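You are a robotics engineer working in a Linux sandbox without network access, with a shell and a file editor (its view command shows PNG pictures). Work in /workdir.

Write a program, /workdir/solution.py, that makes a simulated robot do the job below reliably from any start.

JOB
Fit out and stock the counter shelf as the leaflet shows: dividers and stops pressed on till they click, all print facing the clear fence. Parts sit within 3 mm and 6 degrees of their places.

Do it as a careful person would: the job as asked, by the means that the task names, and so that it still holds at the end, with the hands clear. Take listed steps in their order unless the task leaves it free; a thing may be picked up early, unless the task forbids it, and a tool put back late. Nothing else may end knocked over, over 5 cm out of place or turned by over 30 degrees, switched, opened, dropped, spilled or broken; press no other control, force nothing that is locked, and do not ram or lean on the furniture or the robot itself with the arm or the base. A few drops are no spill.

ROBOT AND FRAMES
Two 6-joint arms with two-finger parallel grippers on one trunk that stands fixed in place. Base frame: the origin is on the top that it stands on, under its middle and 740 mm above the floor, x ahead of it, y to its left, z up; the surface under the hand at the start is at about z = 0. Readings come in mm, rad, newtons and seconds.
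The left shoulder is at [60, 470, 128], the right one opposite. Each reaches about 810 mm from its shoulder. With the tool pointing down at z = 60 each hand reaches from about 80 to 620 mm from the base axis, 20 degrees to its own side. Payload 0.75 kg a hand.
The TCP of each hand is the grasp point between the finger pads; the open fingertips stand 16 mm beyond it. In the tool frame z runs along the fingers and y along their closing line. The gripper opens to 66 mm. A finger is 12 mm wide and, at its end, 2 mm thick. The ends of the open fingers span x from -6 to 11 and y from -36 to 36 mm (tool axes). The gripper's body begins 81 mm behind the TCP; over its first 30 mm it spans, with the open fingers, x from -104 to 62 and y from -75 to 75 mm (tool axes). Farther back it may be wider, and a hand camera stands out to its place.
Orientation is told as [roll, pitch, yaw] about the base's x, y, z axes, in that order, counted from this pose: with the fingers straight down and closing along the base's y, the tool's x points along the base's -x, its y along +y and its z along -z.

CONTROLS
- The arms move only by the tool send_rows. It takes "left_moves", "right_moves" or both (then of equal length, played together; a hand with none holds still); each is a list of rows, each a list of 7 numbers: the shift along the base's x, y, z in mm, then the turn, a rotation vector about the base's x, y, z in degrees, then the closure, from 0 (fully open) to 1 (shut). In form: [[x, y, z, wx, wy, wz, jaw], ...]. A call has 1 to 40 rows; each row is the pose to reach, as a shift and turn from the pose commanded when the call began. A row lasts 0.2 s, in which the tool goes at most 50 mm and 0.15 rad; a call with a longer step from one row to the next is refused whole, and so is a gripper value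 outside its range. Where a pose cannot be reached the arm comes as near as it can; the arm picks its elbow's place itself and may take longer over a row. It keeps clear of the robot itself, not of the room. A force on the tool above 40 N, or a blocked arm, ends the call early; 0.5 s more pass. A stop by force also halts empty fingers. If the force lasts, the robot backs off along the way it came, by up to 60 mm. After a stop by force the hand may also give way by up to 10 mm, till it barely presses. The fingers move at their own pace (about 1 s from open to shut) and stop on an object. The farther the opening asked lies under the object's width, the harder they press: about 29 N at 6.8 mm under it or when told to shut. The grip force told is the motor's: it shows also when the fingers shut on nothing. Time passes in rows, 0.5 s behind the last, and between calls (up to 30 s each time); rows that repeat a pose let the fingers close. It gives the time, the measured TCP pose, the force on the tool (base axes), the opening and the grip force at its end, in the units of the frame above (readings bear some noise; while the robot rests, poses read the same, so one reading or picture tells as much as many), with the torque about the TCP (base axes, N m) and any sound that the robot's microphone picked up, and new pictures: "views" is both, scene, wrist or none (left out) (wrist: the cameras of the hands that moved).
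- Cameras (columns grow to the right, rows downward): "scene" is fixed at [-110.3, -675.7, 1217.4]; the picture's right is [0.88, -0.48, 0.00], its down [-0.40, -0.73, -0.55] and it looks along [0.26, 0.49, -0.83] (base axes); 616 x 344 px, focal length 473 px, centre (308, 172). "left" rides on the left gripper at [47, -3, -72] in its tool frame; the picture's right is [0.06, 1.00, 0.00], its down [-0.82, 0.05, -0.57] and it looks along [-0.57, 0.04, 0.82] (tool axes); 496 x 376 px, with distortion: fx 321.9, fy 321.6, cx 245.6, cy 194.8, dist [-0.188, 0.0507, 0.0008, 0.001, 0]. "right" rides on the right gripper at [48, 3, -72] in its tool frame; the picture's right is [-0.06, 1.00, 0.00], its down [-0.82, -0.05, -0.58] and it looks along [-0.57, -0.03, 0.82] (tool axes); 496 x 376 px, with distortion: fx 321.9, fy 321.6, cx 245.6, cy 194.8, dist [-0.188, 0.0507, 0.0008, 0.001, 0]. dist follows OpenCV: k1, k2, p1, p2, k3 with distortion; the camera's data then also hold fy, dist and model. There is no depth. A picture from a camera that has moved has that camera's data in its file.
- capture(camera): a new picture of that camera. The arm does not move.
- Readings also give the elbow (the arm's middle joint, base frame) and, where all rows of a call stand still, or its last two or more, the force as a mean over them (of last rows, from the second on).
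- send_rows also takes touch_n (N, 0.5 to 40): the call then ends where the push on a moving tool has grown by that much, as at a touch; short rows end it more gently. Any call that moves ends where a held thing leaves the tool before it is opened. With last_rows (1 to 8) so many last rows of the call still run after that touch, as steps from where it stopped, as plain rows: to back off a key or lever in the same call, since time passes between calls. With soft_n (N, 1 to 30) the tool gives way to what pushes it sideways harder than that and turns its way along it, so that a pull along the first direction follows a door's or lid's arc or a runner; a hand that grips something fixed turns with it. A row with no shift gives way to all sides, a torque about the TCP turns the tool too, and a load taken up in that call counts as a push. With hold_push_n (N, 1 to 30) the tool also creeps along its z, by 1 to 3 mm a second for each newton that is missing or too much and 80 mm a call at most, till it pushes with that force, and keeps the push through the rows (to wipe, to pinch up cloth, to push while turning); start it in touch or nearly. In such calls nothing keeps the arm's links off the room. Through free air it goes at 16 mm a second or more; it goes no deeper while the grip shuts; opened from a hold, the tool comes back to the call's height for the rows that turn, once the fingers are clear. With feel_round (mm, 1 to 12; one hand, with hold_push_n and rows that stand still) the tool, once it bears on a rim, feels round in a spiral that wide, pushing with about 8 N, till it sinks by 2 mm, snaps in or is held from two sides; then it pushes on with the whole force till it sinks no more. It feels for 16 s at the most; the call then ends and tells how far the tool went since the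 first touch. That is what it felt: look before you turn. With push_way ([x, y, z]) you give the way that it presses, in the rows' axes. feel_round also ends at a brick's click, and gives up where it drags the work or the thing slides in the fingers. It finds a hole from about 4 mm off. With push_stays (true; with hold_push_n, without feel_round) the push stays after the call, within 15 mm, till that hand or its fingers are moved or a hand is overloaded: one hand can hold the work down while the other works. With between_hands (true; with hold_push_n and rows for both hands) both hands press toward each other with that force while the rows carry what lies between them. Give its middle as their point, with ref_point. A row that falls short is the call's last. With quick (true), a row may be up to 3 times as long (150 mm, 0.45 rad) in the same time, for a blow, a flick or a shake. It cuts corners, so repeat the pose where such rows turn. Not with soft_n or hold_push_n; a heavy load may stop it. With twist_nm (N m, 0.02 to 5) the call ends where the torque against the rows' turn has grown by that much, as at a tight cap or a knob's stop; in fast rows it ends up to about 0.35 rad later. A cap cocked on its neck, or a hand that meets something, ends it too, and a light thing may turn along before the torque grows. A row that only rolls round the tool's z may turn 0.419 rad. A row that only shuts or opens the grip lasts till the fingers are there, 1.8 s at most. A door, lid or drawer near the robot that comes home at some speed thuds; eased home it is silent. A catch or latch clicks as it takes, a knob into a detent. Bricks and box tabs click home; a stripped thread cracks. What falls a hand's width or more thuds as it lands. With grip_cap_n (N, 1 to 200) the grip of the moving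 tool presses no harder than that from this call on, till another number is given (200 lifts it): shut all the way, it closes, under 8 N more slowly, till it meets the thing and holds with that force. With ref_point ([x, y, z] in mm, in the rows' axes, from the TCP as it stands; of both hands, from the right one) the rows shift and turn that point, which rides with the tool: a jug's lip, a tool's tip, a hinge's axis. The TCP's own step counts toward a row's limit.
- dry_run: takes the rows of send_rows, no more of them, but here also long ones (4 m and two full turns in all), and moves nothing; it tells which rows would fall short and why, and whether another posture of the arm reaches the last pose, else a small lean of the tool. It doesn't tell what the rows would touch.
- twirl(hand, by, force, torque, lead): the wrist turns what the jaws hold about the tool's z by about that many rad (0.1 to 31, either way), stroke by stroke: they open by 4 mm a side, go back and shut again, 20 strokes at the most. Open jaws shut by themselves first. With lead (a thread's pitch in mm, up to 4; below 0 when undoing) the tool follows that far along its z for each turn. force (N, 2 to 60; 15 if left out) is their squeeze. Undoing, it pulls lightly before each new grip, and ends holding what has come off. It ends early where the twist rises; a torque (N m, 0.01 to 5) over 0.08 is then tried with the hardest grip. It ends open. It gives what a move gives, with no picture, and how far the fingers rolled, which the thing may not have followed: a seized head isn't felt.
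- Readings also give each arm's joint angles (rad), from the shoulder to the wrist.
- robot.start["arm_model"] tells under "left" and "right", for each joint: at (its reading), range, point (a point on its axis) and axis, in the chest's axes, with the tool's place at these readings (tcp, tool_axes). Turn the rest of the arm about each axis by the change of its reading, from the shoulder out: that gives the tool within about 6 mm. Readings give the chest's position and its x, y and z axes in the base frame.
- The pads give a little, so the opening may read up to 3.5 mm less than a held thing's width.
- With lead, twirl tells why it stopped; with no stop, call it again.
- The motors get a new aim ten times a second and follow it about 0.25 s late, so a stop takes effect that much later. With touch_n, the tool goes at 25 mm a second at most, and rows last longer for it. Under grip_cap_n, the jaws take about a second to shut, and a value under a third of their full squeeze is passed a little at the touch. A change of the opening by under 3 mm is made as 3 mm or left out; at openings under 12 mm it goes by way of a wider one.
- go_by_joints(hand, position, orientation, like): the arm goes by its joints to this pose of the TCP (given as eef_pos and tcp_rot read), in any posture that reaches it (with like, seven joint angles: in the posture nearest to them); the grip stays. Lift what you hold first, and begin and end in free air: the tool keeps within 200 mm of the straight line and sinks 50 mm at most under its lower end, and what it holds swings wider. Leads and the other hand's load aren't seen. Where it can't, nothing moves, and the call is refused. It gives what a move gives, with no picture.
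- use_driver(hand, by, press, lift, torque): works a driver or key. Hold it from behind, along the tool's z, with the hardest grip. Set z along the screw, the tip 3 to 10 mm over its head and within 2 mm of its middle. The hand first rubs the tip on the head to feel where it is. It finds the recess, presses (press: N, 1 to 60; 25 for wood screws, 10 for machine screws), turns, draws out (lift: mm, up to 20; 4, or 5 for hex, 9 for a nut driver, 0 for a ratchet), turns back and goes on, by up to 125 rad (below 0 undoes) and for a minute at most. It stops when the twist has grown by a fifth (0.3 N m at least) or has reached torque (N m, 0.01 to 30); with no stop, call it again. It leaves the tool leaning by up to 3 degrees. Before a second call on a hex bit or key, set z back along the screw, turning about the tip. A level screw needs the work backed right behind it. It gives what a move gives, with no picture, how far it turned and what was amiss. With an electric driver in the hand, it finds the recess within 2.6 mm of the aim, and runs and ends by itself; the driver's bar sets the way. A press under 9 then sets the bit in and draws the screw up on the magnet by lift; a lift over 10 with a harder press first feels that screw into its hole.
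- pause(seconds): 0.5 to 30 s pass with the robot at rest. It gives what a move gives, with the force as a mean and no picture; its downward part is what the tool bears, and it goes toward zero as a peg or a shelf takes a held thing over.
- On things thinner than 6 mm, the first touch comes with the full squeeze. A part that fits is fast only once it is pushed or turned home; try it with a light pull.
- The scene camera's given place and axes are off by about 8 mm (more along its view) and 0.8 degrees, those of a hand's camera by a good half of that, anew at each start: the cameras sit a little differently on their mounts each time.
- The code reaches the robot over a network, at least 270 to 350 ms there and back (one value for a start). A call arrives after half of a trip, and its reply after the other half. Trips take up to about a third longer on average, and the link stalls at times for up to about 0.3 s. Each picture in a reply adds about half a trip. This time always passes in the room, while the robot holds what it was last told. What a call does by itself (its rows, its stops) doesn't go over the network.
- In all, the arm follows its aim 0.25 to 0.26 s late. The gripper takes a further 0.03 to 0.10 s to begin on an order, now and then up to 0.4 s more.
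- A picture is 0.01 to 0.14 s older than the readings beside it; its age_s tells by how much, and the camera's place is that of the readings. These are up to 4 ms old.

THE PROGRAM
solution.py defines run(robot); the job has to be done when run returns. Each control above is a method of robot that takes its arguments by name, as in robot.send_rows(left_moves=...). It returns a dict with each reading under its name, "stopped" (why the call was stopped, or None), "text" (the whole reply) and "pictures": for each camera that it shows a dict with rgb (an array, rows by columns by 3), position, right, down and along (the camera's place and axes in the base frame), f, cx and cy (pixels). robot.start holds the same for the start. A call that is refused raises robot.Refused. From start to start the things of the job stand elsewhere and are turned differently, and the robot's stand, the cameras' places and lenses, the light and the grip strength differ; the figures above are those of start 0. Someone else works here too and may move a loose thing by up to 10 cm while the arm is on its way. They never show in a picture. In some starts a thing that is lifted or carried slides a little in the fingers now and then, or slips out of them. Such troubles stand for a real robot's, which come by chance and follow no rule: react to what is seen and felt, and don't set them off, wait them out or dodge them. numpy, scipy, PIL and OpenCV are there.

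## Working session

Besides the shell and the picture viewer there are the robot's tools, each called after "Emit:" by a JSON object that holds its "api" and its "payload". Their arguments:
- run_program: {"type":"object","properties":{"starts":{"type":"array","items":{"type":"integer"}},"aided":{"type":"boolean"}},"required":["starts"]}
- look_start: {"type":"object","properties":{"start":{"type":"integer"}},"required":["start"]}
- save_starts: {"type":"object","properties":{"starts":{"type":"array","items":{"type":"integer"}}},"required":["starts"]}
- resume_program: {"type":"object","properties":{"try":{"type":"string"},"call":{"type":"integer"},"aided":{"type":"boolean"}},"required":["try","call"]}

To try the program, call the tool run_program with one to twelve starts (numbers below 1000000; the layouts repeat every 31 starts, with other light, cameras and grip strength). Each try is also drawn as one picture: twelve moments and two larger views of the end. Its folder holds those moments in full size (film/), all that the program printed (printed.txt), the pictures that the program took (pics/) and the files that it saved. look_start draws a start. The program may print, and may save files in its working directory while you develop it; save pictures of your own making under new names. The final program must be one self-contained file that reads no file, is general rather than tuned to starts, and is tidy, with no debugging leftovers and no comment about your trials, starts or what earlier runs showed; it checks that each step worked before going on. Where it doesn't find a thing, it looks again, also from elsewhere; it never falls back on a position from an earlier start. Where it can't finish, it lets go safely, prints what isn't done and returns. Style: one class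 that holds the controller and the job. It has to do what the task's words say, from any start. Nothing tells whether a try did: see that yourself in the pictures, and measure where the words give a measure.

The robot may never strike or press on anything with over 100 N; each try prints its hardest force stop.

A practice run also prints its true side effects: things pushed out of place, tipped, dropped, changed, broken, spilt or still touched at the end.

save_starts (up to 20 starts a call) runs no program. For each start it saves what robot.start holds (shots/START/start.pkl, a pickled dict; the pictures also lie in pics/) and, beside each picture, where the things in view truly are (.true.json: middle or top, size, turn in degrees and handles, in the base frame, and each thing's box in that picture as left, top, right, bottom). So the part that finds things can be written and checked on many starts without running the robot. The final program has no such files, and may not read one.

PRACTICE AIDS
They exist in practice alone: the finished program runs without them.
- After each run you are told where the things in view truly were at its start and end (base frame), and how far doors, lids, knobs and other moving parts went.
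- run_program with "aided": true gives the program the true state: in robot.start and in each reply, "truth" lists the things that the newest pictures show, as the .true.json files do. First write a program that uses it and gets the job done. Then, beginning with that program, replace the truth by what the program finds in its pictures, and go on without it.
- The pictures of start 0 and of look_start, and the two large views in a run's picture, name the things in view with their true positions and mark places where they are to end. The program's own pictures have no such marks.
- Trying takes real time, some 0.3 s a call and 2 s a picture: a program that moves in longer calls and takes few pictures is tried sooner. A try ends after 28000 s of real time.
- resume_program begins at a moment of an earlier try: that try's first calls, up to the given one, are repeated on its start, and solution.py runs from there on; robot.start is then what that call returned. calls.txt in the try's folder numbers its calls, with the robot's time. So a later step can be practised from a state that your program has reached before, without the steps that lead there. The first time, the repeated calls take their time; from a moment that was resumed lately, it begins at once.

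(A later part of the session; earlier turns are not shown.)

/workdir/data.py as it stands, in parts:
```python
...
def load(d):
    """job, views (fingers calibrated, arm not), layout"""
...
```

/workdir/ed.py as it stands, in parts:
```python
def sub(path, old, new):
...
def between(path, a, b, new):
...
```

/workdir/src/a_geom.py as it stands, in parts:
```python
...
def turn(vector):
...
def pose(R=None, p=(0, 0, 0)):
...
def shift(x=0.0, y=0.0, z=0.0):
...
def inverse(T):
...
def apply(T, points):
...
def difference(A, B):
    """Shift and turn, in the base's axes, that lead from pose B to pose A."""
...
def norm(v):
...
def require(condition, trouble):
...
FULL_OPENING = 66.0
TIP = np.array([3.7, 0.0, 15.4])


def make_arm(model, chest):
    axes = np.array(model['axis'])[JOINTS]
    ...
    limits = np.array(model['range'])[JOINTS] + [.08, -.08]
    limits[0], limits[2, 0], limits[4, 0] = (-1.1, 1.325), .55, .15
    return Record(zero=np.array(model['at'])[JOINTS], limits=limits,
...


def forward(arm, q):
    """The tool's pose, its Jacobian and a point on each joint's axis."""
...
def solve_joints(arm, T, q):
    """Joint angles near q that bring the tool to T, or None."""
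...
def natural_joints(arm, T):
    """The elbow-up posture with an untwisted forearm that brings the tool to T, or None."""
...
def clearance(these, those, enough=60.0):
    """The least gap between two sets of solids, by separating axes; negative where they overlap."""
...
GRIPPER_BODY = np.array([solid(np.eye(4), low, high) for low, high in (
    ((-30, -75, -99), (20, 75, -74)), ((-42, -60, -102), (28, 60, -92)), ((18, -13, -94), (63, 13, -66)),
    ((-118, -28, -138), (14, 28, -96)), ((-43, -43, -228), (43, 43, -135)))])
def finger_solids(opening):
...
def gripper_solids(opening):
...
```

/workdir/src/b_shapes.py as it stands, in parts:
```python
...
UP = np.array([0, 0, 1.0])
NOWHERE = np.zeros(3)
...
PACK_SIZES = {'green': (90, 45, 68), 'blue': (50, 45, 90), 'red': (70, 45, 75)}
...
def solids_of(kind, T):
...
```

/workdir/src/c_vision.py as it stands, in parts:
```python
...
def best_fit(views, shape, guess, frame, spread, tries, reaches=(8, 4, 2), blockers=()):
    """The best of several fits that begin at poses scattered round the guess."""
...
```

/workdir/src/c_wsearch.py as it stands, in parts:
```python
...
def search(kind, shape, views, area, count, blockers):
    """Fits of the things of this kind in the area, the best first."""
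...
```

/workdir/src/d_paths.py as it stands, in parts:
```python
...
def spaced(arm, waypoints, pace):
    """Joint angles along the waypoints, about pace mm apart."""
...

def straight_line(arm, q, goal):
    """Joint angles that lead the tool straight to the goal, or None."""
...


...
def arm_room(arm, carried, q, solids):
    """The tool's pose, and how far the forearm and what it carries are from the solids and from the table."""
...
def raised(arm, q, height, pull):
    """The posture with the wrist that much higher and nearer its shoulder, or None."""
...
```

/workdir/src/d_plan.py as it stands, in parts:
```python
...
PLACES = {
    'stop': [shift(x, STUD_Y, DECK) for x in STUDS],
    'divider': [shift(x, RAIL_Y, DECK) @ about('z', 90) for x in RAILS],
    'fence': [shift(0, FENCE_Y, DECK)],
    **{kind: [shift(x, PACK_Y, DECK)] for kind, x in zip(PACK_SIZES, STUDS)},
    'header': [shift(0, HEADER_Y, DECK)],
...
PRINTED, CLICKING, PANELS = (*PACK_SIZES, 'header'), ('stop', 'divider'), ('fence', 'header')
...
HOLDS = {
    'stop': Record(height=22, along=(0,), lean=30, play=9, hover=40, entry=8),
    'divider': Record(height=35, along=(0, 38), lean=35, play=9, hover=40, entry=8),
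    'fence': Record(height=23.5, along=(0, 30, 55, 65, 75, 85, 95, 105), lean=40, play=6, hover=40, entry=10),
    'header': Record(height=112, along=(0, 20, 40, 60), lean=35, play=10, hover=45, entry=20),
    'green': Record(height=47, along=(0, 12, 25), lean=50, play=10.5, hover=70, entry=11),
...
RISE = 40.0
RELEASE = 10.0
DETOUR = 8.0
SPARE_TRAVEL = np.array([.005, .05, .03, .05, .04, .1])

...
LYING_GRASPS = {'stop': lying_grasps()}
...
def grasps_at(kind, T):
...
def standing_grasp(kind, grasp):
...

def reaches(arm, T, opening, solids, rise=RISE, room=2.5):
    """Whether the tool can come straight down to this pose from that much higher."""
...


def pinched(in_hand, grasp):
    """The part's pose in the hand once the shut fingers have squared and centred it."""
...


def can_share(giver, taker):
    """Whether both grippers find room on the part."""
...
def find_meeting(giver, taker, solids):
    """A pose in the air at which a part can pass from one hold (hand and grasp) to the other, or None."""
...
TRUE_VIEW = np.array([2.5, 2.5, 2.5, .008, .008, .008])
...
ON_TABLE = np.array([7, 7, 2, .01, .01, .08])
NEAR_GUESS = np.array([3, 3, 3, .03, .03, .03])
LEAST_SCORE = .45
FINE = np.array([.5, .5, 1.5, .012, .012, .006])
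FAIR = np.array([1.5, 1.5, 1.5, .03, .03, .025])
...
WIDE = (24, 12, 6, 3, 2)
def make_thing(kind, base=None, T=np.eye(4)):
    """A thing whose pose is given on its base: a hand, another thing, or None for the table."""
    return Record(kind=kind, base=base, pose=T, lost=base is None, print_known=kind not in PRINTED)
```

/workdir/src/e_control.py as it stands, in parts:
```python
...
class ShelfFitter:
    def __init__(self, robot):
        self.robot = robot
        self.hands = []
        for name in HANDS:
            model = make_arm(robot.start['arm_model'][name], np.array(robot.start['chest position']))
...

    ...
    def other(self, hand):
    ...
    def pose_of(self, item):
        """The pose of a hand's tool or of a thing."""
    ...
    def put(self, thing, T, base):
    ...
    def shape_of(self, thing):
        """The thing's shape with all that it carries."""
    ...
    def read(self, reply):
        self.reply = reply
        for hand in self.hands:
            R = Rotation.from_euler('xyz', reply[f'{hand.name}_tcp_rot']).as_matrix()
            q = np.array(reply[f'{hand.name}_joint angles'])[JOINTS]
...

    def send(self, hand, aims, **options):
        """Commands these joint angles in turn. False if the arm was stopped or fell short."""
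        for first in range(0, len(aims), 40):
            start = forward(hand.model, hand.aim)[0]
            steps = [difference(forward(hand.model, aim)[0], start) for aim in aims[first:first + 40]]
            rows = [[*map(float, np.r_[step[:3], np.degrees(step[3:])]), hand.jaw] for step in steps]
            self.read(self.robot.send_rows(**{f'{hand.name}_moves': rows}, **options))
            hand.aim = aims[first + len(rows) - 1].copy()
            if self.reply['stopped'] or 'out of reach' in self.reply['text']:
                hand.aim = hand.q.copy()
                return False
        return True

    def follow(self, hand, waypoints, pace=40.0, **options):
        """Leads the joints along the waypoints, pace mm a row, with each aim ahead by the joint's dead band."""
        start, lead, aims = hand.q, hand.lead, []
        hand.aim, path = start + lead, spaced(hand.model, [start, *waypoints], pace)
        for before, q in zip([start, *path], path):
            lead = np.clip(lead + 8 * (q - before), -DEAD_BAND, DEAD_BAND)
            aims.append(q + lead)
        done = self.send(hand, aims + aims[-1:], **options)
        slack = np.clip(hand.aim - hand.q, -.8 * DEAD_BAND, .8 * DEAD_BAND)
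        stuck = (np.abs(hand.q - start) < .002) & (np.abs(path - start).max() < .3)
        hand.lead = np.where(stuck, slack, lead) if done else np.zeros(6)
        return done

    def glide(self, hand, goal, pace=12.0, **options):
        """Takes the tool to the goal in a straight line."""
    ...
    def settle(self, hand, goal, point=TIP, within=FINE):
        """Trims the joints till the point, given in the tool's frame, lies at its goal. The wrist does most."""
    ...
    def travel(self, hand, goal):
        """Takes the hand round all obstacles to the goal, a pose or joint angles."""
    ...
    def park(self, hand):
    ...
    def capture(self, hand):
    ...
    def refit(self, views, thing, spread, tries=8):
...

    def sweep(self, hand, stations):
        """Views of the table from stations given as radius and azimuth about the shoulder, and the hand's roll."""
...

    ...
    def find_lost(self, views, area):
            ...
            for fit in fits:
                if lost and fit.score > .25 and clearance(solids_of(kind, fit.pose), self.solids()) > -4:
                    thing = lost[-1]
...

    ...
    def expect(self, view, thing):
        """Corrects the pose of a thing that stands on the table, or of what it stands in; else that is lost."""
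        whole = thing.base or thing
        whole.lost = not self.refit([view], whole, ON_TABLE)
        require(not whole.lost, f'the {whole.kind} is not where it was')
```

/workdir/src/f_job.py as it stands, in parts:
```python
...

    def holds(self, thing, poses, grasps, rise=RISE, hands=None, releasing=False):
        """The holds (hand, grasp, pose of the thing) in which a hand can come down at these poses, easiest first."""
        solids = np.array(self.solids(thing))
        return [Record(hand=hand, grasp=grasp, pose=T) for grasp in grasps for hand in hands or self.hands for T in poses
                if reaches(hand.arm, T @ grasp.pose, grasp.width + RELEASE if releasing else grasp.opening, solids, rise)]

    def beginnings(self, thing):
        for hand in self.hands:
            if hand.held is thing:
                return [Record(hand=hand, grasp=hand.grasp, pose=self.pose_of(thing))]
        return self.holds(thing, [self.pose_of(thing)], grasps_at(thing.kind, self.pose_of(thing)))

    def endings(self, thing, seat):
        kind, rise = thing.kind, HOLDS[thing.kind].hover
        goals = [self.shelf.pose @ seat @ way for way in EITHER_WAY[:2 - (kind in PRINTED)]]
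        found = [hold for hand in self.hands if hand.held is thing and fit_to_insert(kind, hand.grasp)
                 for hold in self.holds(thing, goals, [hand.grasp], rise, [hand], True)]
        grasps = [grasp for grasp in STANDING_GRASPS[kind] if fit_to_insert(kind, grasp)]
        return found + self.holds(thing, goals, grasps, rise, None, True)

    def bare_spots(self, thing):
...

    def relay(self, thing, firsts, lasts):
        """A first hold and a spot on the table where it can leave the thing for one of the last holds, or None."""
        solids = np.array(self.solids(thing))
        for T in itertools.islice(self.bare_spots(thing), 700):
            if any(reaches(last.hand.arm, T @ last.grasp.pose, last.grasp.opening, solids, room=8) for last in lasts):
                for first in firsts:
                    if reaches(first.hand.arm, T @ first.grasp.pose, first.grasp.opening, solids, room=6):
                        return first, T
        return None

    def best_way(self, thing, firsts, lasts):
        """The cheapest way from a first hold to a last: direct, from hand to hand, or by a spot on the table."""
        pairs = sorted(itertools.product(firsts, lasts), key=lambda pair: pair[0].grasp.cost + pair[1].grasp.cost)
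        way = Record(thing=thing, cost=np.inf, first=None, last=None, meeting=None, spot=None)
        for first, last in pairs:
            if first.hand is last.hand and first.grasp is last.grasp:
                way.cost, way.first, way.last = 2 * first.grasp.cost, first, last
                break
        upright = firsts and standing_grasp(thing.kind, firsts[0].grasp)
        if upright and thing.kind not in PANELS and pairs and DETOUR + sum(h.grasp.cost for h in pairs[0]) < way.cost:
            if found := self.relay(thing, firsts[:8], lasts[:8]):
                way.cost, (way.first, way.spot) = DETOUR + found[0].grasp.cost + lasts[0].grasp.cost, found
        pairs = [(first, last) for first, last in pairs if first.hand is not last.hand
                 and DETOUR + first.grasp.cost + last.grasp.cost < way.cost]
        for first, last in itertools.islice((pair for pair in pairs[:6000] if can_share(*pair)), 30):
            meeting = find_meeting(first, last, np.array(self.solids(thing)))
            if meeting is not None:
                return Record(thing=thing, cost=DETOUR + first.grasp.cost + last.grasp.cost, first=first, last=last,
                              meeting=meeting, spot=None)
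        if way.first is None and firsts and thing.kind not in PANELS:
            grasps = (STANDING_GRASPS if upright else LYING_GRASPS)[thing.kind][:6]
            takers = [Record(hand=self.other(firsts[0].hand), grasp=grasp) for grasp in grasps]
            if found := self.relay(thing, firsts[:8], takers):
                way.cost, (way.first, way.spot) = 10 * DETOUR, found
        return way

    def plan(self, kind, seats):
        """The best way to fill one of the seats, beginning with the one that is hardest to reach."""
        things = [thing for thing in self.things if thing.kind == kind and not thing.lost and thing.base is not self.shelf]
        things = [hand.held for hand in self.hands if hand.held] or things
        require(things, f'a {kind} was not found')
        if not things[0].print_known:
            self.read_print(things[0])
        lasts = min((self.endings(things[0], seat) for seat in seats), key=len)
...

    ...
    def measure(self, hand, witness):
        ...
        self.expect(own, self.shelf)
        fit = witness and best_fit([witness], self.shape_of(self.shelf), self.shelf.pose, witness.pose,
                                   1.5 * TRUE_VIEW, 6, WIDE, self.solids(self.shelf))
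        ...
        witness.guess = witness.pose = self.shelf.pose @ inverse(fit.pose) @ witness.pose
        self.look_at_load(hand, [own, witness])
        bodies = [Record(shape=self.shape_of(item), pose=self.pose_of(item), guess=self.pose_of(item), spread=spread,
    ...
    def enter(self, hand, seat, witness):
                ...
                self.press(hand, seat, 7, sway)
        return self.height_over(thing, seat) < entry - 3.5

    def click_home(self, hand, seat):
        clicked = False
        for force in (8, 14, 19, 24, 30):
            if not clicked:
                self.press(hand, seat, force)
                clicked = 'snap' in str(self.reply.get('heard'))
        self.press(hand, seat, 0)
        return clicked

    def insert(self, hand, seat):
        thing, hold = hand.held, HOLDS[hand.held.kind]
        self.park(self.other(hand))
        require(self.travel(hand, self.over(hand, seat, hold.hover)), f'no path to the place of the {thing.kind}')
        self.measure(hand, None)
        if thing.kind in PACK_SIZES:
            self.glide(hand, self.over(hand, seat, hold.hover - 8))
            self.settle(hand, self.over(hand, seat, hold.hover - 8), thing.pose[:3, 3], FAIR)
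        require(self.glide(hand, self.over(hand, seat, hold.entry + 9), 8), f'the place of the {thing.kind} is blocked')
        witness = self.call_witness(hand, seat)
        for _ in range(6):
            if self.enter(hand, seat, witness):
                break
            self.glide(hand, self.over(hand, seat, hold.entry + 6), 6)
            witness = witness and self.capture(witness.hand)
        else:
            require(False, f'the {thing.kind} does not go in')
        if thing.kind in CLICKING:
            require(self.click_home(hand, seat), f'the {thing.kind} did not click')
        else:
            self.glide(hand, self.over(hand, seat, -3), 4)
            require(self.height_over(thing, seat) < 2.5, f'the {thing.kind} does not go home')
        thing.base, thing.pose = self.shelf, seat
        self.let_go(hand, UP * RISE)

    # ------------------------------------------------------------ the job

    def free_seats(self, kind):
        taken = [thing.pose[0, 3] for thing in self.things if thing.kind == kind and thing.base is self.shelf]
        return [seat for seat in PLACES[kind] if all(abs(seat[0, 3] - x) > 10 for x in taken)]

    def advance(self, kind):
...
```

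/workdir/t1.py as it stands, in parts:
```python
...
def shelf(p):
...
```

```bash
cd /workdir && cat > u4.py <<'E'
exec(open('data.py').read())
D,arms=pickle.load(open('dry_d.pkl','rb'))
print(forward(arms['left'],np.zeros(6))[2]); print(arms['left'].limits)
D=[d for d in D if -1.05<d[2][0]<1.3]
print(len(D),sum(d[4] for d in D))
c=np.array(list(itertools.product((-1,0,1),repeat=3)))
G=gripper_solids(66); P0=np.vstack([apply(b,c) for b in G])
def seg(P,a,b):
    t=np.clip((P-a)@(b-a)/((b-a)@(b-a)),0,1); return np.linalg.norm(P-a-t[:,None]*(b-a),axis=1)
rows=[]
for name,mode,q,T,bad,last in D:
    J=forward(arms[name],q)[2]; P=apply(T,P0); o=J[1]*(1,1,0)
    rows.append((bad,last,mode,seg(P,o,J[1]).min(),seg(P,J[1],J[2]).min(),seg(P,NOWHERE,UP*800).min(),seg(np.array([J[4],T[:3,3]-100*T[:3,2],T[:3,3]]),o,J[1]).min(),q[2],q[4],norm(J[4]-J[1]),T[2,3]))
R=np.array(rows,float)
np.set_printoptions(precision=2)
for m in (0,1):
    B=R[(R[:,0]>0)&(R[:,2]==m)]; print(m,len(B)); print(B[np.argsort(B[:,3])][::max(1,len(B)//45),3:])
E
python3 u4.py
```

```text
[[ 60.  470.1  80. ]
 [ 60.  470.1 128. ]
 [119.6 470.1 428. ]
 [119.6 470.1 627.9]
 [119.5 470.1 728. ]
 [119.5 470.1 832.8]]
[[-1.1  1.3]
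 [-1.7  1.1]
 [ 0.6  3. ]
 [-3.   3. ]
 [ 0.1  2.1]
 [-3.   3. ]]
8675 218
0 218
[[ 18.01  18.01 397.28  91.95   2.73   1.42 181.14 100.  ]
 [ 22.28  23.75 288.48 139.9    2.78   0.83 167.27  20.  ]
 [ 28.63  28.63 344.6   99.95   2.73   1.37 181.98 100.  ]
 [ 31.91  31.91 412.41  92.01   2.68   1.38 194.91 100.  ]
 [ 33.81  33.81 412.74  99.98   2.67   1.35 198.84 100.  ]
 [ 35.31  35.31 382.52 107.99   2.71   1.34 187.36 100.  ]
 [ 37.05  37.05 445.82 100.06   2.68   1.4  196.72 100.  ]
 [ 37.95  37.95 414.14 100.02   2.67   1.35 198.83 100.  ]
 [ 38.25  31.16 410.14  68.     2.72   1.47 184.83 100.  ]
 [ 38.86  38.86 446.68  92.04   2.76   1.38 173.9  100.  ]
 [ 39.04  39.75 301.74 149.7    2.84   0.63 149.7   60.  ]
 [ 40.45  40.45 401.87  84.04   2.7    1.41 191.18 100.  ]
 [ 41.97  41.97 353.24 107.92   2.73   1.31 182.03 100.  ]
 [ 45.05  43.55 360.34 108.92   2.81   1.28 159.6  100.  ]
 [ 46.41  47.26 394.18 147.99   2.76   0.81 174.08  20.  ]
 [ 47.06  45.45 404.13  84.01   2.7    1.41 191.31 100.  ]
 [ 48.21  48.21 486.8   99.94   2.67   1.35 198.81 100.  ]
 [ 51.02  49.23 366.51 102.7    2.81   1.36 157.77 100.  ]
 [ 52.28  52.28 479.07 115.59   2.89   0.92 133.3   60.  ]
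 [ 53.9   54.64 412.57 156.01   2.73   0.8  180.95  20.  ]
 [ 61.09  64.88 320.05  91.95   2.55   1.55 233.76 100.  ]
 [ 62.73  67.27 408.38  92.     2.54   1.55 234.91 100.  ]
 [ 66.9   67.51 366.51 156.04   2.73   0.8  181.06  20.  ]
 [ 67.79  67.82 346.29 132.06   2.71   1.07 186.66  60.  ]
 [ 69.32  69.35 495.71 132.04   2.71   1.07 186.61  60.  ]
 [ 71.46  71.46 399.48 146.22   2.72   0.98 183.78  60.  ]
 [ 73.49  73.49 318.76 140.08   2.69   1.05 192.34  60.  ]
 [ 75.73  77.02 509.36 140.05   2.78   0.83 167.52  20.  ]
 [ 76.35  76.35 467.79 155.99   2.65   1.02 204.23  60.  ]
 [ 77.57  77.63 467.44 154.03   2.7    1.1  189.39  60.  ]
 [ 78.57  79.09 262.02 156.1    2.73   0.8  181.13  20.  ]
 [ 79.02  74.47 412.03 124.     2.54   1.39 234.83 100.  ]
 [ 79.81  80.04 449.   140.01   2.69   1.05 192.31  60.  ]
 [ 81.92  81.97 440.1  147.99   2.67   1.03 198.21  60.  ]
 [ 82.71  82.71 388.89 156.01   2.65   1.02 204.26  60.  ]
 [ 84.08  84.32 469.18 160.46   2.67   1.13 199.84  60.  ]
 [ 85.11  88.34 440.73 147.99   2.6    1.14 217.99  60.  ]
 [ 86.17  87.3  461.62 148.01   2.75   0.81 174.23  20.  ]
 [ 87.51  87.51 330.06 164.04   2.63   1.01 210.5   60.  ]
 [ 88.65  88.65 368.41 164.05   2.63   1.01 210.47  60.  ]
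 [ 89.15  89.27 258.7  164.08   2.69   0.86 191.89  20.  ]
 [ 90.04  91.15 411.77 131.97   2.61   1.19 216.14  60.  ]
 [ 91.48  91.93 314.67 171.95   2.68   0.79 194.89  20.  ]
 [ 92.62  94.62 411.28 116.02   2.58   1.17 224.48  20.  ]
 [ 94.62  95.05 342.14 172.07   2.68   0.79 195.06  20.  ]
 [ 95.5   95.92 291.98 171.91   2.68   0.79 194.9   20.  ]
 [ 96.24  96.57 352.46 156.26   2.82   0.68 156.26  20.  ]
 [ 96.79  97.09 335.4  172.05   2.66   0.86 201.19  20.  ]
 [ 98.27 105.1  430.75 171.22   2.77   0.72 171.22  20.  ]
 [100.86 103.93 522.99 172.06   2.63   0.9  209.32  20.  ]
 [102.87  70.24 303.73 131.94   2.49   1.35 250.44  60.  ]
 [103.38 105.49 367.45 156.06   2.49   1.29 248.78  60.  ]
 [105.72 122.4  521.01 148.06   2.53   1.14 237.87  20.  ]
 [107.58 107.16 505.67 163.96   2.71   0.8  187.98  20.  ]
 [109.74 110.58 363.68 185.29   2.64   0.93 206.25  20.  ]]
1 0
[]
```

```bash
cd /workdir && python3 - <<'E'
import pickle,collections,glob
S=pickle.load(open('shots/0/start.pkl','rb')); print(S['arm_model']['left']['range'],list(S))
c=collections.Counter()
for d in sorted(glob.glob('runs/02[67]*')):
    C=pickle.load(open(d+'/log.pkl','rb'))
    for n,k,r in C:
        if r.get('heard'): c[str(r['heard'])]+=1
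        if r.get('stopped'): c[str(r['stopped'])]+=1
print(c)
C=pickle.load(open('runs/027_start2/log.pkl','rb'))
print(C[164][2]['text'][:900])
out,_=pickle.load(open('runs/028_start1/dry.pkl','rb'))
for t in list({o[-1][:60]:o[-1] for o in out}.values())[:6]: print('>>',t)
E
grep -B14 -A3 "did not click" runs/027_start2/say.txt | cut -c1-170 | head -60; tail -12 runs/027_start3/say.txt | cut -c1-200
```

```text
[[-3.05433, 3.05433], [-1.81514, 1.22173], [0.0, 0.0], [0.03491, 3.10669], [-3.05433, 3.05433], [-1.8326, 2.19911], [-3.05433, 3.05433]] ['stopped', 'text', 't', 'left_eef_pos', 'left_tcp_rot', 'left_contact_force', 'left_moment', 'left_opening', 'left_grip_force', 'left_joint angles', 'left_elbow', 'right_eef_pos', 'right_tcp_rot', 'right_contact_force', 'right_moment', 'right_opening', 'right_grip_force', 'right_joint angles', 'right_elbow', 'chest position', 'chest axes', 'pictures', 'arm_model']
Counter({'snap': 22, 'stopped in row 7 (right hand): the held thing left the tool; the commanded pose is now the measured one': 1})
t: 380.6
left_eef_pos: [183.4, 0.5, 127.8]
left_tcp_rot: [-0.03, -0.736, -2.136]
left_contact_force: [0.0, 0.0, 0.2]
left_moment: [0.03, 0.0, -0.01]
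left_opening: 66.0
left_grip_force: 0.1
left_joint angles: [1.063, 0.274, 0.0, 1.726, 0.831, 0.956, -1.52]
left_elbow: [127.0, 348.9, 400.9]
right_eef_pos: [93.2, -184.1, 66.5]
right_tcp_rot: [0.033, -0.192, 2.197]
right_contact_force: [-0.2, -0.6, 0.3]
right_moment: [0.02, -0.05, 0.05]
right_opening: 3.1
right_grip_force: 26.8
right_joint angles: [1.34, -0.133, 0.0, 2.309, 0.216, 0.876, -0.993]
right_elbow: [64.1, -450.9, 433.1]
right hand out of reach, approached as far as the arm can: row 1 (row 1: the arm would meet the robot's body; short by 4.0 mm and 0.0 rad)
right joints allow a turn about the tool's z of: [4.014, 0.0]
chest position: [-0.1, -0.1, 127.9]
chest axes: [[1.0, 0.0, 0.0], [0.0, 1.0, 0.0], [0.0, 0.0, 1.0]]
>> every row is in reach
>> right hand would fall short: row 25, 26, 27, 28, 29, 30, 31, 32, 33, 34 (row 25: the arm would meet the robot's body; short by 4.0 mm and 0.0 rad; no clear posture reaches the last pose from here)
>> right hand would fall short: row 4, 5, 6, 7, 8, 9, 10, 11, 12, 13, 14, 15, 16, 17, 18, 19, 20, 21, 22, 23, 24, 25, 26, 27, 28, 29, 30, 31, 32, 33, 34 (row 4: joint 6 at its end (1 is at the shoulder); short by 24.0 mm and 0.873 rad; no clear posture reaches the last pose from here)
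>> right hand would fall short: row 17, 18, 19, 20, 21, 22, 23, 24, 25, 26, 27, 28, 29, 30, 31, 32, 33, 34 (row 17: the arm would meet the robot's body; short by 5.0 mm and 0.0 rad; no clear posture reaches the last pose from here)
>> left hand would fall short: row 16, 17, 18, 19, 20, 21, 22, 23, 24, 25, 26, 27, 28, 29, 30, 31, 32, 33, 34 (row 16: the arm would meet the robot's body; short by 10.0 mm and 0.0 rad; no clear posture reaches the last pose from here)
>> right hand would fall short: row 23, 24, 25, 26, 27, 28, 29, 30, 31, 32, 33, 34 (row 23: the arm would meet the robot's body; short by 10.0 mm and 0.0 rad; no clear posture reaches the last pose from here)
    measure view69 [87.9  2.6 54.9] [0.1 0.6 0.5]  true [87.8  1.7 54. ] yaw 0 tilt 1
    glide 1 [ 1.  -0.4 12.7] yaw 0.24 F [ 0.1 -0.3  1.6]
    settle 8 [-0.5 -0.   9.9] yaw 0.11 F [ 0.3 -1.4 -0.3]
    glide 1 [ 0.3 -1.8  6.6] yaw -0.45 F [-0.1  0.5  5.7]
    press (7, 0) [-0.6  0.2  5.7] yaw -0.15 F [1.6 1.5 3.3]
    press (7, 2) [-0.5  0.1  3.4] yaw 0.14 F [0.1 2.5 1.8]
  enter(right [89  1 18] view69) -> True
    press (8,) [-0.4  0.2  2.5] yaw 0.11 F [0.7 2.9 2.2]
    press (14,) [-0.4  0.   2. ] yaw 0.08 F [ 1.2  2.8 11.8]
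    press (19,) [-0.5 -0.1  2. ] yaw 0.07 F [ 0.3  2.5 14.8]
    press (24,) [-0.6 -0.   2. ] yaw 0.07 F [-0.1  2.2 17.3]
    press (30,) [-0.7 -0.   1.9] yaw 0.10 F [-0.5  2.4 19.4]
    press (0,) [-0.3  0.2  2.2] yaw 0.08 F [-0.3  0.   4.3]
  click_home(right [89  1 18]) -> False
  TROUBLE the stop did not click
recover() #236 t512 r288
== stop #237
plan(stop ) -> way(0.0 rightg(x-1 c0.0) > rightg(x-1 c0.0))
--
    settle 4 [-0.3 -0.2 10.5] yaw 0.16 F [-1.4 -1.  -2.4]
    glide 1 [-0.3 -2.9  7.2] yaw -0.18 F [ 0.8 -0.2  5.7]
    press (7, 0) [-0.3  0.4  6. ] yaw -0.12 F [1.4 1.1 0.6]
    press (7, 2) [-0.5  1.3  4.9] yaw -0.23 F [ 0.5 -0.3  0.2]
    press (7, 3.5) [0.5 0.1 4.2] yaw -0.23 F [ 0.9 -0.1  1.3]
  enter(right [-134    0   18] view106) -> True
    press (8,) [0.3 0.8 3.6] yaw -0.28 F [ 1.3 -0.5  3. ]
    press (14,) [-0.2  1.5  1.7] yaw -0.11 F [ 1.5 -0.4  3.3]
    press (19,) [-0.1  0.9 -0.3] yaw -0.10 F [2.6 0.4 2. ]
    press (24,) [-0.1  0.7 -1.2] yaw -0.10 F [ 2.9 -0.3 14.8]
    press (30,) [-0.3  0.5 -1.5] yaw -0.10 F [ 1.8  0.2 19.3]
    send right True None snap [ 1.1  0.6 -1.1]  #471
    press (0,) [-0.6 -0.3 -2.5] yaw -0.10 F [ 1.1  0.6 -1.1]
  click_home(right [-134    0   18]) -> False
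  TROUBLE the divider did not click
recover() #471 t971 r491
== divider #472
plan(divider ) -> way(0.0 rightg(x1 c0.0) > rightg(x1 c0.0))
  File "solution.py", line 1140, in send
    self.read(self.robot.send_rows(**{f'{hand.name}_moves': rows}, **options))
              ~~~~~~~~~~~~~~~~~~~~^^^^^^^^^^^^^^^^^^^^^^^^^^^^^^^^^^^^^^^^^^^
  File "solution.py", line 1710, in g
    r=f(**kw); s.calls.append((name,kw,r)); s.npic+=len(r.get('pictures') or {}); return r
    return self._answer()
           ~~~~~~~~~~~~^^
Refused: row 11 steps farther than a row can; nothing moved
```

```bash
cd /workdir && ls runs/026_start4 | grep -v -E '^(v|m|state)[0-9]+' ; cat runs/026_start4/printed.txt | tail -5; tail -3 runs/026_start4/calls.txt | cut -c1-300; grep -A62 "== header" runs/027_start0/say.txt | head -40 | cut -c1-170; cat ed.py
```

```text
calls.txt
film
film.png
log.pkl
pics
printed.txt
say.txt
solution.py
views.pkl
Trouble: the stop does not go in.
714 1375.2 s send_rows
715 1380.0 s send_rows
716 1384.4 s send_rows
== header #534
  read_print(header) #534 t1066 r540
    refit holder v121r 0.83/240 [-4.   6.6  2.7] [ 0.3 -0.4 -0.5] 
plan(header ) -> way(0.0 rightg(x0 c0.0) > rightg(x0 c0.0))
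pick_up(right header g(x0 c0.0)) #538 t1077 r545
  refit holder v122r 0.64/232 [ 3.5 -3.7 -1.2] [ 0.2 -0.5 -0.2] 
  refit holder v123r 0.67/230 [-0.1 -0.6  0.7] [ 0.1 -0.1  0.1] 
insert(right [ 0 67 18]) #549 t1096 r552
  refit shelf v124r 0.66/722 [ 0.5 -3.4 -4.1] [-0.3  0.2 -0.2] 
  refit header v124r 0.67/50 [-0.   0.6 -0.7] [ 0.6 -0.1 -0.2] 
  measure None [ -9.   66.6 132.2] [0.9 0.4 0.7]  true [ -9.  67. 128.] yaw 1 tilt 1
  glide 1 [ 1.9  0.3 30.7] yaw -0.15 F [3.3 3.9 0.9]
    refit shelf v126r 0.67/708 [-0.   0.3  0.3] [ 0.1 -0.   0.1] 
    refit header v126r 0.71/50 [-0.  -0.2 -0.4] [-0.1  0.  -0. ] 
    measure view125 [  3.2  67.3 116.2] [ 0.1  0.1 -0.4]  true [  3.  67. 112.] yaw 0 tilt 1
    glide 1 [ 1.3  0.8 24.3] yaw -0.24 F [-0.5  0.4  1.1]
    settle 1 [-0.  -0.1 22.9] yaw -0.08 F [ 0.  -0.2  0.9]
    glide 1 [-0.6  0.3 15.2] yaw -0.05 F [-0.2  1.6  1.1]
  enter(right [ 0 67 18] view125) -> True
  glide 1 [-0.9  1.4  3.5] yaw 0.25 F [ 0.9  0.7 11.2]
  TROUBLE the header does not go home
recover() #559 t1114 r561
== header #560
plan(header ) -> way(0.0 rightg(x0 c0.0) > rightg(x0 c0.0))
insert(right [ 0 67 18]) #560 t1116 r563
  refit shelf v127r 0.64/758 [-0.2 -0.1 -0.6] [-0. -0. -0.] 
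  refit header v127r 0.74/50 [-0.   0.4 -0.3] [ 0.5  0.  -0.1] 
  measure None [ -0.6  66.7 129.5] [0.  0.5 0.2]  true [ -1.  67. 126.] yaw 0 tilt 1
  glide 1 [-1.5  0.6 29.2] yaw 0.06 F [1.1 1.3 1.1]
    refit shelf v129r 0.65/701 [0.1 0.2 0.2] [ 0.2 -0.  -0.1] 
    refit header v129r 0.73/50 [-0.  -0.1 -0.1] [0. 0. 0.] 
    measure view128 [ -0.7  66.9 113.3] [-0.2  0.1  0.2]  true [ -1.  67. 110.] yaw 0 tilt 1
    glide 1 [-0.1  2.4 24.8] yaw -0.52 F [4.4 5.  2.2]
    settle 5 [-0.3 -0.2 23.7] yaw -0.10 F [2.3 4.2 3.5]
    glide 1 [ 0.8  1.7 14.7] yaw 0.01 F [-0.8  2.2  1.2]
  enter(right [ 0 67 18] view128) -> True
  glide 1 [-0.3  1.6  3.3] yaw -0.07 F [ 1.1  1.2 12.9]
  TROUBLE the header does not go home
recover() #575 t1141 r577
== header #576
def sub(path, old, new):
    path='/workdir/'+path; s=open(path).read(); assert s.count(old)>=1, (path, old); open(path,'w').write(s.replace(old,new,1))
def between(path, a, b, new):
    path='/workdir/'+path; s=open(path).read(); i=s.index(a); k=s.index(b,i) if b else len(s); open(path,'w').write(s[:i]+new+s[k:])
```

```bash
cd /workdir && python3 - <<'E'
import pickle,numpy as np,re
np.set_printoptions(precision=1,suppress=True)
C=pickle.load(open('runs/027_start1/log.pkl','rb'))
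for i in range(153,176):
    n,k,r=C[i]
    if n=='send_rows' and 'left_moves' in k:
        d=np.array(r['left_eef_pos'])-C[i-1][2]['left_eef_pos']
        m=re.search(r'out of reach.*',r['text'])
        print(i,np.array(k['left_moves'][-1][:3]),d,m.group(0)[40:170] if m else '')
E
```

```text
153 [-183.2  361.8  -80.6] [-180.2  355.1  -69.7] 
154 [0. 0. 0.] [-0.3  0.  -0.8] Traceback (most recent call last):
  File "<stdin>", line 7, in <module>
KeyError: 'left_eef_pos'
```

```bash
cd /workdir && python3 - <<'E'
import pickle,numpy as np,re
np.set_printoptions(precision=1,suppress=True)
C=[c for c in pickle.load(open('runs/027_start1/log.pkl','rb'))[150:] if c[0]=='send_rows']
for i in range(1,len(C)):
    n,k,r=C[i]
    if 'left_moves' in k:
        d=np.array(r['left_eef_pos'])-C[i-1][2]['left_eef_pos']
        m=re.search(r'out of reach.*',r['text'])
        print(i,np.array(k['left_moves'][-1][:3]),d,np.array(r['left_eef_pos']),m.group(0)[48:190] if m else '')
E
```

```text
3 [-183.2  361.8  -80.6] [-180.2  355.1  -69.7] [209.6 445.2  72.6] 
4 [0. 0. 0.] [-0.3  0.  -0.8] [209.3 445.2  71.8] 
5 [ -1.3   4.7 -22.5] [-1.9  1.5 -7.4] [207.4 446.7  64.4] row 2 (row 2: the arm would meet the robot's body; short by 14.0 mm and 0.017 rad)
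6 [ 1.  -0.3 43. ] [-3.3  2.3 37.6] [204.1 449.  102. ] 
7 [  0.7   1.1 -46.2] [  4.8   0.9 -37.2] [208.9 449.9  64.8] 
8 [ -0.9  -0.2 -15.6] [-0.2  0.  -0.2] [208.7 449.9  64.6] row 1 (row 1: the arm would meet the robot's body; short by 8.0 mm and 0.0 rad)
9 [ 1.  -0.3 43. ] [-2.9  0.5 39. ] [205.8 450.4 103.6] 
10 [ -1.1  -1.4 -47.9] [  4.   -0.7 -41.8] [209.8 449.7  61.8] 
11 [ -1.6   1.7 -12.6] [-0.3 -0.1 -0.3] [209.5 449.6  61.5] row 1 (row 1: the arm would meet the robot's body; short by 7.0 mm and 0.0 rad)
12 [ 1.1 -0.3 43. ] [-2.7 -1.6 37.2] [206.8 448.   98.7] 
13 [ -2.2   2.4 -43. ] [  1.7   1.1 -31.8] [208.5 449.1  66.9] row 1 (row 1: the arm would meet the robot's body; short by 4.0 mm and 0.0 rad)
14 [ 1.  -0.3 43. ] [-3.8  0.2 35.6] [204.7 449.3 102.5] 
15 [ -0.    1.  -46.8] [  4.    0.6 -36.6] [208.7 449.9  65.9] row 2 (row 2: the arm would meet the robot's body; short by 4.0 mm and 0.0 rad)
16 [ 1.  -0.3 43. ] [-3.6  0.  36.1] [205.1 449.9 102. ] 
17 [ -0.6  -0.2 -46.3] [  2.5  -0.7 -36.1] [207.6 449.2  65.9] row 3 (row 3: the arm would meet the robot's body; short by 3.0 mm and 0.0 rad)
18 [ 1.  -0.3 43. ] [-3.2  0.3 36.6] [204.4 449.5 102.5] 
19 [  0.3   0.7 -46.8] [  4.9   0.3 -39.7] [209.3 449.8  62.8] 
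20 [ -1.1   0.8 -13.2] [-0.3  0.  -0.5] [209.  449.8  62.3] row 1 (row 1: the arm would meet the robot's body; short by 7.0 mm and 0.017 rad)
21 [ 1.1 -0.3 43. ] [-1.7  0.1 38.1] [207.3 449.9 100.4] 
22 [130.7  66.8 226.1] [134.6  64.4 226.9] [341.9 514.3 327.3] 
```

```bash
cd /workdir && cp -r src src_027 && python3 - <<'E'
from ed import *
# ---- geometry
sub('src/a_geom.py',"TIP = np.array([3.7, 0.0, 15.4])\n","TIP = np.array([3.7, 0.0, 15.4])\nWIDEST_SWING = 1.333\nTIGHT_FOLD = 2.4\n")
sub('src/a_geom.py',"(-1.1, 1.325), .55, .15","(-1.1, WIDEST_SWING), .55, .15")
sub('src/d_paths.py','''def straight_line(arm''','''def rows_to(arm, start, aims, jaw):
    """The rows that lead from one set of joint angles to each of the others."""
    steps = [difference(forward(arm, aim)[0], forward(arm, start)[0]) for aim in aims]
    return [[*map(float, np.r_[step[:3], np.degrees(step[3:])]), jaw] for step in steps]


def straight_line(arm''')
# ---- reach
sub('src/d_plan.py',"SPARE_TRAVEL = np.array([.005,","SPARE_TRAVEL = np.array([.008,")
between('src/d_plan.py','def reaches(','def pinched(','''def reaching_joints(arm, T, opening, solids, rise=RISE, room=2.5):
    """The joint angles at this pose if the tool can come straight down to it from that much higher, else None."""
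    q = natural_joints(arm, T)
    if q is None or np.min([q - arm.limits[:, 0], arm.limits[:, 1] - q] - SPARE_TRAVEL) < 0:
        return None
    lifts = np.array([shift(z=z) @ T for z in (0, rise / 2, rise)])[:, None]
    body = arm_room(arm, GRIPPER_BODY, q, solids)
    free = (body.gap > 2 * room and body.height > 15 and clearance(lifts @ GRIPPER_BODY, solids) > 2 * room
            and clearance(lifts @ finger_solids(opening), solids) > room)
    return q if free and solve_joints(arm, shift(z=rise) @ T, q) is not None else None


def strain(q):
    """The cost of working near the end of the shoulder's swing."""
    return max(0, (q[0] - WIDEST_SWING + .045) / .01) ** 2


''')
sub('src/d_plan.py',"print_known=kind not in PRINTED)","print_known=kind not in PRINTED, home=False)")
# ---- control
sub('src/e_control.py',"        self.robot = robot\n        self.hands = []\n","        self.robot, self.hands, self.clicked = robot, [], False\n")
sub('src/e_control.py',"        self.reply = reply\n","        self.reply = reply\n        self.clicked |= 'snap' in str(reply.get('heard'))\n")
between('src/e_control.py','    def send(','    def follow(','''    def send(self, hand, aims, **options):
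        """Commands these joint angles in turn. False if the arm was stopped."""
        aims = [np.r_[min(aim[0], WIDEST_SWING + .003), aim[1:]] for aim in aims]
        aims = [q for a, b in zip([hand.aim, *aims], aims) for q in spaced(hand.model, [a, b], 46)]
        for first in range(0, len(aims), 40):
            rows = rows_to(hand.model, hand.aim, aims[first:first + 40], hand.jaw)
            self.read(self.robot.send_rows(**{f'{hand.name}_moves': rows}, **options))
            hand.aim = aims[first + len(rows) - 1]
            if self.reply['stopped'] or ('out of reach' in self.reply['text'] and np.abs(hand.aim - hand.q).max() > .1):
                hand.aim = hand.q.copy()
                return False
        return True

    def permits(self, hand, q):
        """Whether the robot lets the arm take this posture, with a little to spare."""
        if q[2] < TIGHT_FOLD:
            return True
        waypoints = [hand.q, raised(hand.arm, q, 60, -30), raised(hand.arm, q, -4, 5)]
        if any(waypoint is None for waypoint in waypoints):
            return False
        rows = rows_to(hand.model, hand.aim, spaced(hand.model, waypoints, 90), hand.jaw)
        return f'{len(rows)} (row' not in self.robot.dry_run(**{f'{hand.name}_moves': rows})['text']

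''')
sub('src/e_control.py',"                if lost and fit.score > .25 and clearance(solids_of(kind, fit.pose), self.solids()) > -4:",
"                taken = kind in PLACES and clearance(solids_of(kind, fit.pose), self.solids()) < -4\n                if lost and fit.score > .25 and not taken:")
sub('src/e_control.py','''    def sweep(self''','''    def register(self, view):
        """Corrects the view's pose by the shelf. False if it doesn't show the shelf."""
        fit = best_fit([view], self.shape_of(self.shelf), self.shelf.pose, view.pose, 1.5 * TRUE_VIEW, 6, WIDE,
                       self.solids(self.shelf))
        if fit.score > LEAST_SCORE and fit.count > 100:
            view.pose = self.shelf.pose @ inverse(fit.pose) @ view.pose
            return True
        return False

    def sweep(self''')
sub('src/d_plan.py',"LEAST_SCORE = .45","LEAST_SCORE = .4")
# ---- planning
between('src/f_job.py','    def holds(','    def endings(','''    def holds(self, thing, poses, grasps, rise=RISE, hands=None, releasing=False):
        """The holds (hand, grasp, pose of the thing) in which a hand can come down at these poses, easiest first."""
        solids, found, folded = np.array(self.solids(thing)), [], 0
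        for grasp, hand, T in itertools.product(grasps, hands or self.hands, poses):
            q = reaching_joints(hand.arm, T @ grasp.pose, grasp.width + RELEASE if releasing else grasp.opening, solids, rise)
            if q is not None and (q[2] < TIGHT_FOLD or (folded < 12 and self.permits(hand, q))):
                found.append(Record(hand=hand, grasp=grasp, pose=T, cost=grasp.cost + strain(q)))
                folded += q[2] >= TIGHT_FOLD
        return sorted(found, key=lambda hold: hold.cost)

    def beginnings(self, thing):
        for hand in self.hands:
            if hand.held is thing:
                return [Record(hand=hand, grasp=hand.grasp, pose=self.pose_of(thing), cost=0.0)]
        return self.holds(thing, [self.pose_of(thing)], grasps_at(thing.kind, self.pose_of(thing)))

''')
between('src/f_job.py','    def relay(','    def plan(','''    def relay(self, thing, firsts, lasts):
        """A first hold and a spot on the table where it can leave the thing for one of the last holds, or None."""
        solids = np.array(self.solids(thing))

        def serves(hold, T, room):
            q = reaching_joints(hold.hand.arm, T @ hold.grasp.pose, hold.grasp.opening, solids, room=room)
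            return q is not None and q[2] < TIGHT_FOLD and not strain(q)

        for T in itertools.islice(self.bare_spots(thing), 700):
            if not lasts or any(serves(last, T, 8) for last in lasts):
                for first in firsts:
                    if serves(first, T, 6):
                        return first, T
        return None

    def best_way(self, thing, firsts, lasts):
        """The cheapest way from a first hold to a last: direct, from hand to hand, or by a spot on the table."""
        pairs = sorted(itertools.product(firsts, lasts), key=lambda pair: pair[0].cost + pair[1].cost)
        way = Record(thing=thing, cost=np.inf, first=None, last=None, meeting=None, spot=None)
        for first, last in pairs:
            if first.hand is last.hand and first.grasp is last.grasp:
                way.cost, way.first, way.last = first.cost + last.cost, first, last
                break
        upright = firsts and standing_grasp(thing.kind, firsts[0].grasp)
        if upright and thing.kind not in PANELS and pairs and DETOUR + sum(h.cost for h in pairs[0]) < way.cost:
            if found := self.relay(thing, firsts[:8], lasts[:8]):
                way.cost, (way.first, way.spot) = DETOUR + found[0].cost + lasts[0].cost, found
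        pairs = [(first, last) for first, last in pairs
                 if first.hand is not last.hand and DETOUR + first.cost + last.cost < way.cost]
        for first, last in itertools.islice((pair for pair in pairs[:6000] if can_share(*pair)), 30):
            meeting = find_meeting(first, last, np.array(self.solids(thing)))
            if meeting is not None:
                return Record(thing=thing, cost=DETOUR + first.cost + last.cost, first=first, last=last,
                              meeting=meeting, spot=None)
        if way.cost > 4 * DETOUR and firsts and thing.kind not in PANELS and not upright:
            takers = [Record(hand=self.other(firsts[0].hand), grasp=grasp) for grasp in LYING_GRASPS[thing.kind][:6]]
            if found := self.relay(thing, firsts[:8], takers):
                way.cost, (way.first, way.spot), way.last = 4 * DETOUR, found, None
        return way

''')
sub('src/f_job.py',"thing.base is not self.shelf]\n","not thing.home]\n")
sub('src/f_job.py',"        require(things, f'a {kind} was not found')\n","        require(things, f'a {kind} was not found')\n        require(not self.shelf.lost, 'the shelf was not found')\n")
sub('src/f_job.py',"        return found + self.holds(thing, goals, grasps, rise, None, True)","        return sorted(found + self.holds(thing, goals, grasps, rise, None, True), key=lambda hold: hold.cost)")
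between('src/f_job.py',"        fit = witness and best_fit([witness]","        self.look_at_load(hand, [own, witness])",'''        if not (witness and self.register(witness)):
            return self.look_at_load(hand, [own])
        witness.guess = witness.pose
''')
between('src/f_job.py',"    def click_home(","    # ------------------------------------------------------------ the job",'''    def click_home(self, hand, seat):
        """Presses harder and harder till the load clicks."""
        for force in (10, 16, 21, 26, 31, 36, 42, 48):
            if not self.clicked and hand.force[2] < 30:
                self.press(hand, seat, force, 1.0 * (force > 30))
        self.press(hand, seat, 0)
        return self.clicked

    def sits_right(self, thing, seat, views):
        """Measures a part that has been let go on the shelf, and tells whether it's in its place."""
        guess = self.pose_of(thing)
        self.put(thing, guess, None)
        views = [view for view in views if self.register(view)]
        thing.lost = bool(views) and not self.refit(views, thing, ON_SHELF)
        if not thing.lost:
            self.put(thing, self.pose_of(thing), self.shelf)
        off = difference(inverse(self.shelf.pose) @ self.pose_of(thing), seat)
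        return not thing.lost and (np.abs(off) < TOLERANCE).all()

    def insert(self, hand, seat):
        thing, hold = hand.held, HOLDS[hand.held.kind]
        self.park(self.other(hand))
        require(self.travel(hand, self.over(hand, seat, hold.hover)), f'no path to the place of the {thing.kind}')
        self.measure(hand, None)
        if thing.kind in PACK_SIZES:
            self.glide(hand, self.over(hand, seat, hold.hover - 8))
            self.settle(hand, self.over(hand, seat, hold.hover - 8), thing.pose[:3, 3], FAIR)
        require(self.glide(hand, self.over(hand, seat, hold.entry + 9), 8), f'the place of the {thing.kind} is blocked')
        witness, self.clicked = self.call_witness(hand, seat), False
        for _ in range(6):
            if self.enter(hand, seat, witness) and self.push_home(hand, seat):
                break
            self.glide(hand, self.over(hand, seat, hold.entry + 6), 6)
            witness = witness and self.capture(witness.hand)
        else:
            require(False, f'the {thing.kind} does not go home')
        left_at = inverse(self.shelf.pose) @ self.pose_of(thing)
        thing.base, thing.pose = self.shelf, shift(*(left_at - seat)[:2, 3]) @ seat if thing.kind in PACK_SIZES else seat
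        self.let_go(hand, UP * RISE)
        thing.home = self.clicked or self.sits_right(thing, seat, [self.capture(each) for each in self.hands
                                                                   if each is hand or witness])
        require(thing.home, f'the {thing.kind} does not sit right')

    def push_home(self, hand, seat):
        if hand.held.kind in CLICKING:
            return self.click_home(hand, seat)
        self.glide(hand, self.over(hand, seat, -2), 4)
        return self.height_over(hand.held, seat) < HOLDS[hand.held.kind].entry / 2

''')
sub('src/f_job.py',"        return self.height_over(thing, seat) < entry - 3.5\n","        return self.clicked or self.height_over(thing, seat) < entry - 3.5\n")
sub('src/f_job.py',"if thing.kind == kind and thing.base is self.shelf]","if thing.kind == kind and thing.home]")
sub('src/d_plan.py',"NEAR_GUESS =","ON_SHELF = np.array([2.5, 2.5, 1.5, .01, .01, .04])\nTOLERANCE = np.array([2.2, 2.6, 4.5, .07, .07, .07])\nNEAR_GUESS =")
sub('src/e_control.py',"        whole = thing.base or thing\n","        whole = self.holder if thing.base is self.holder else thing\n")
E
grep -n "reaches(" src/*.py
```

```text
(no output)
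```

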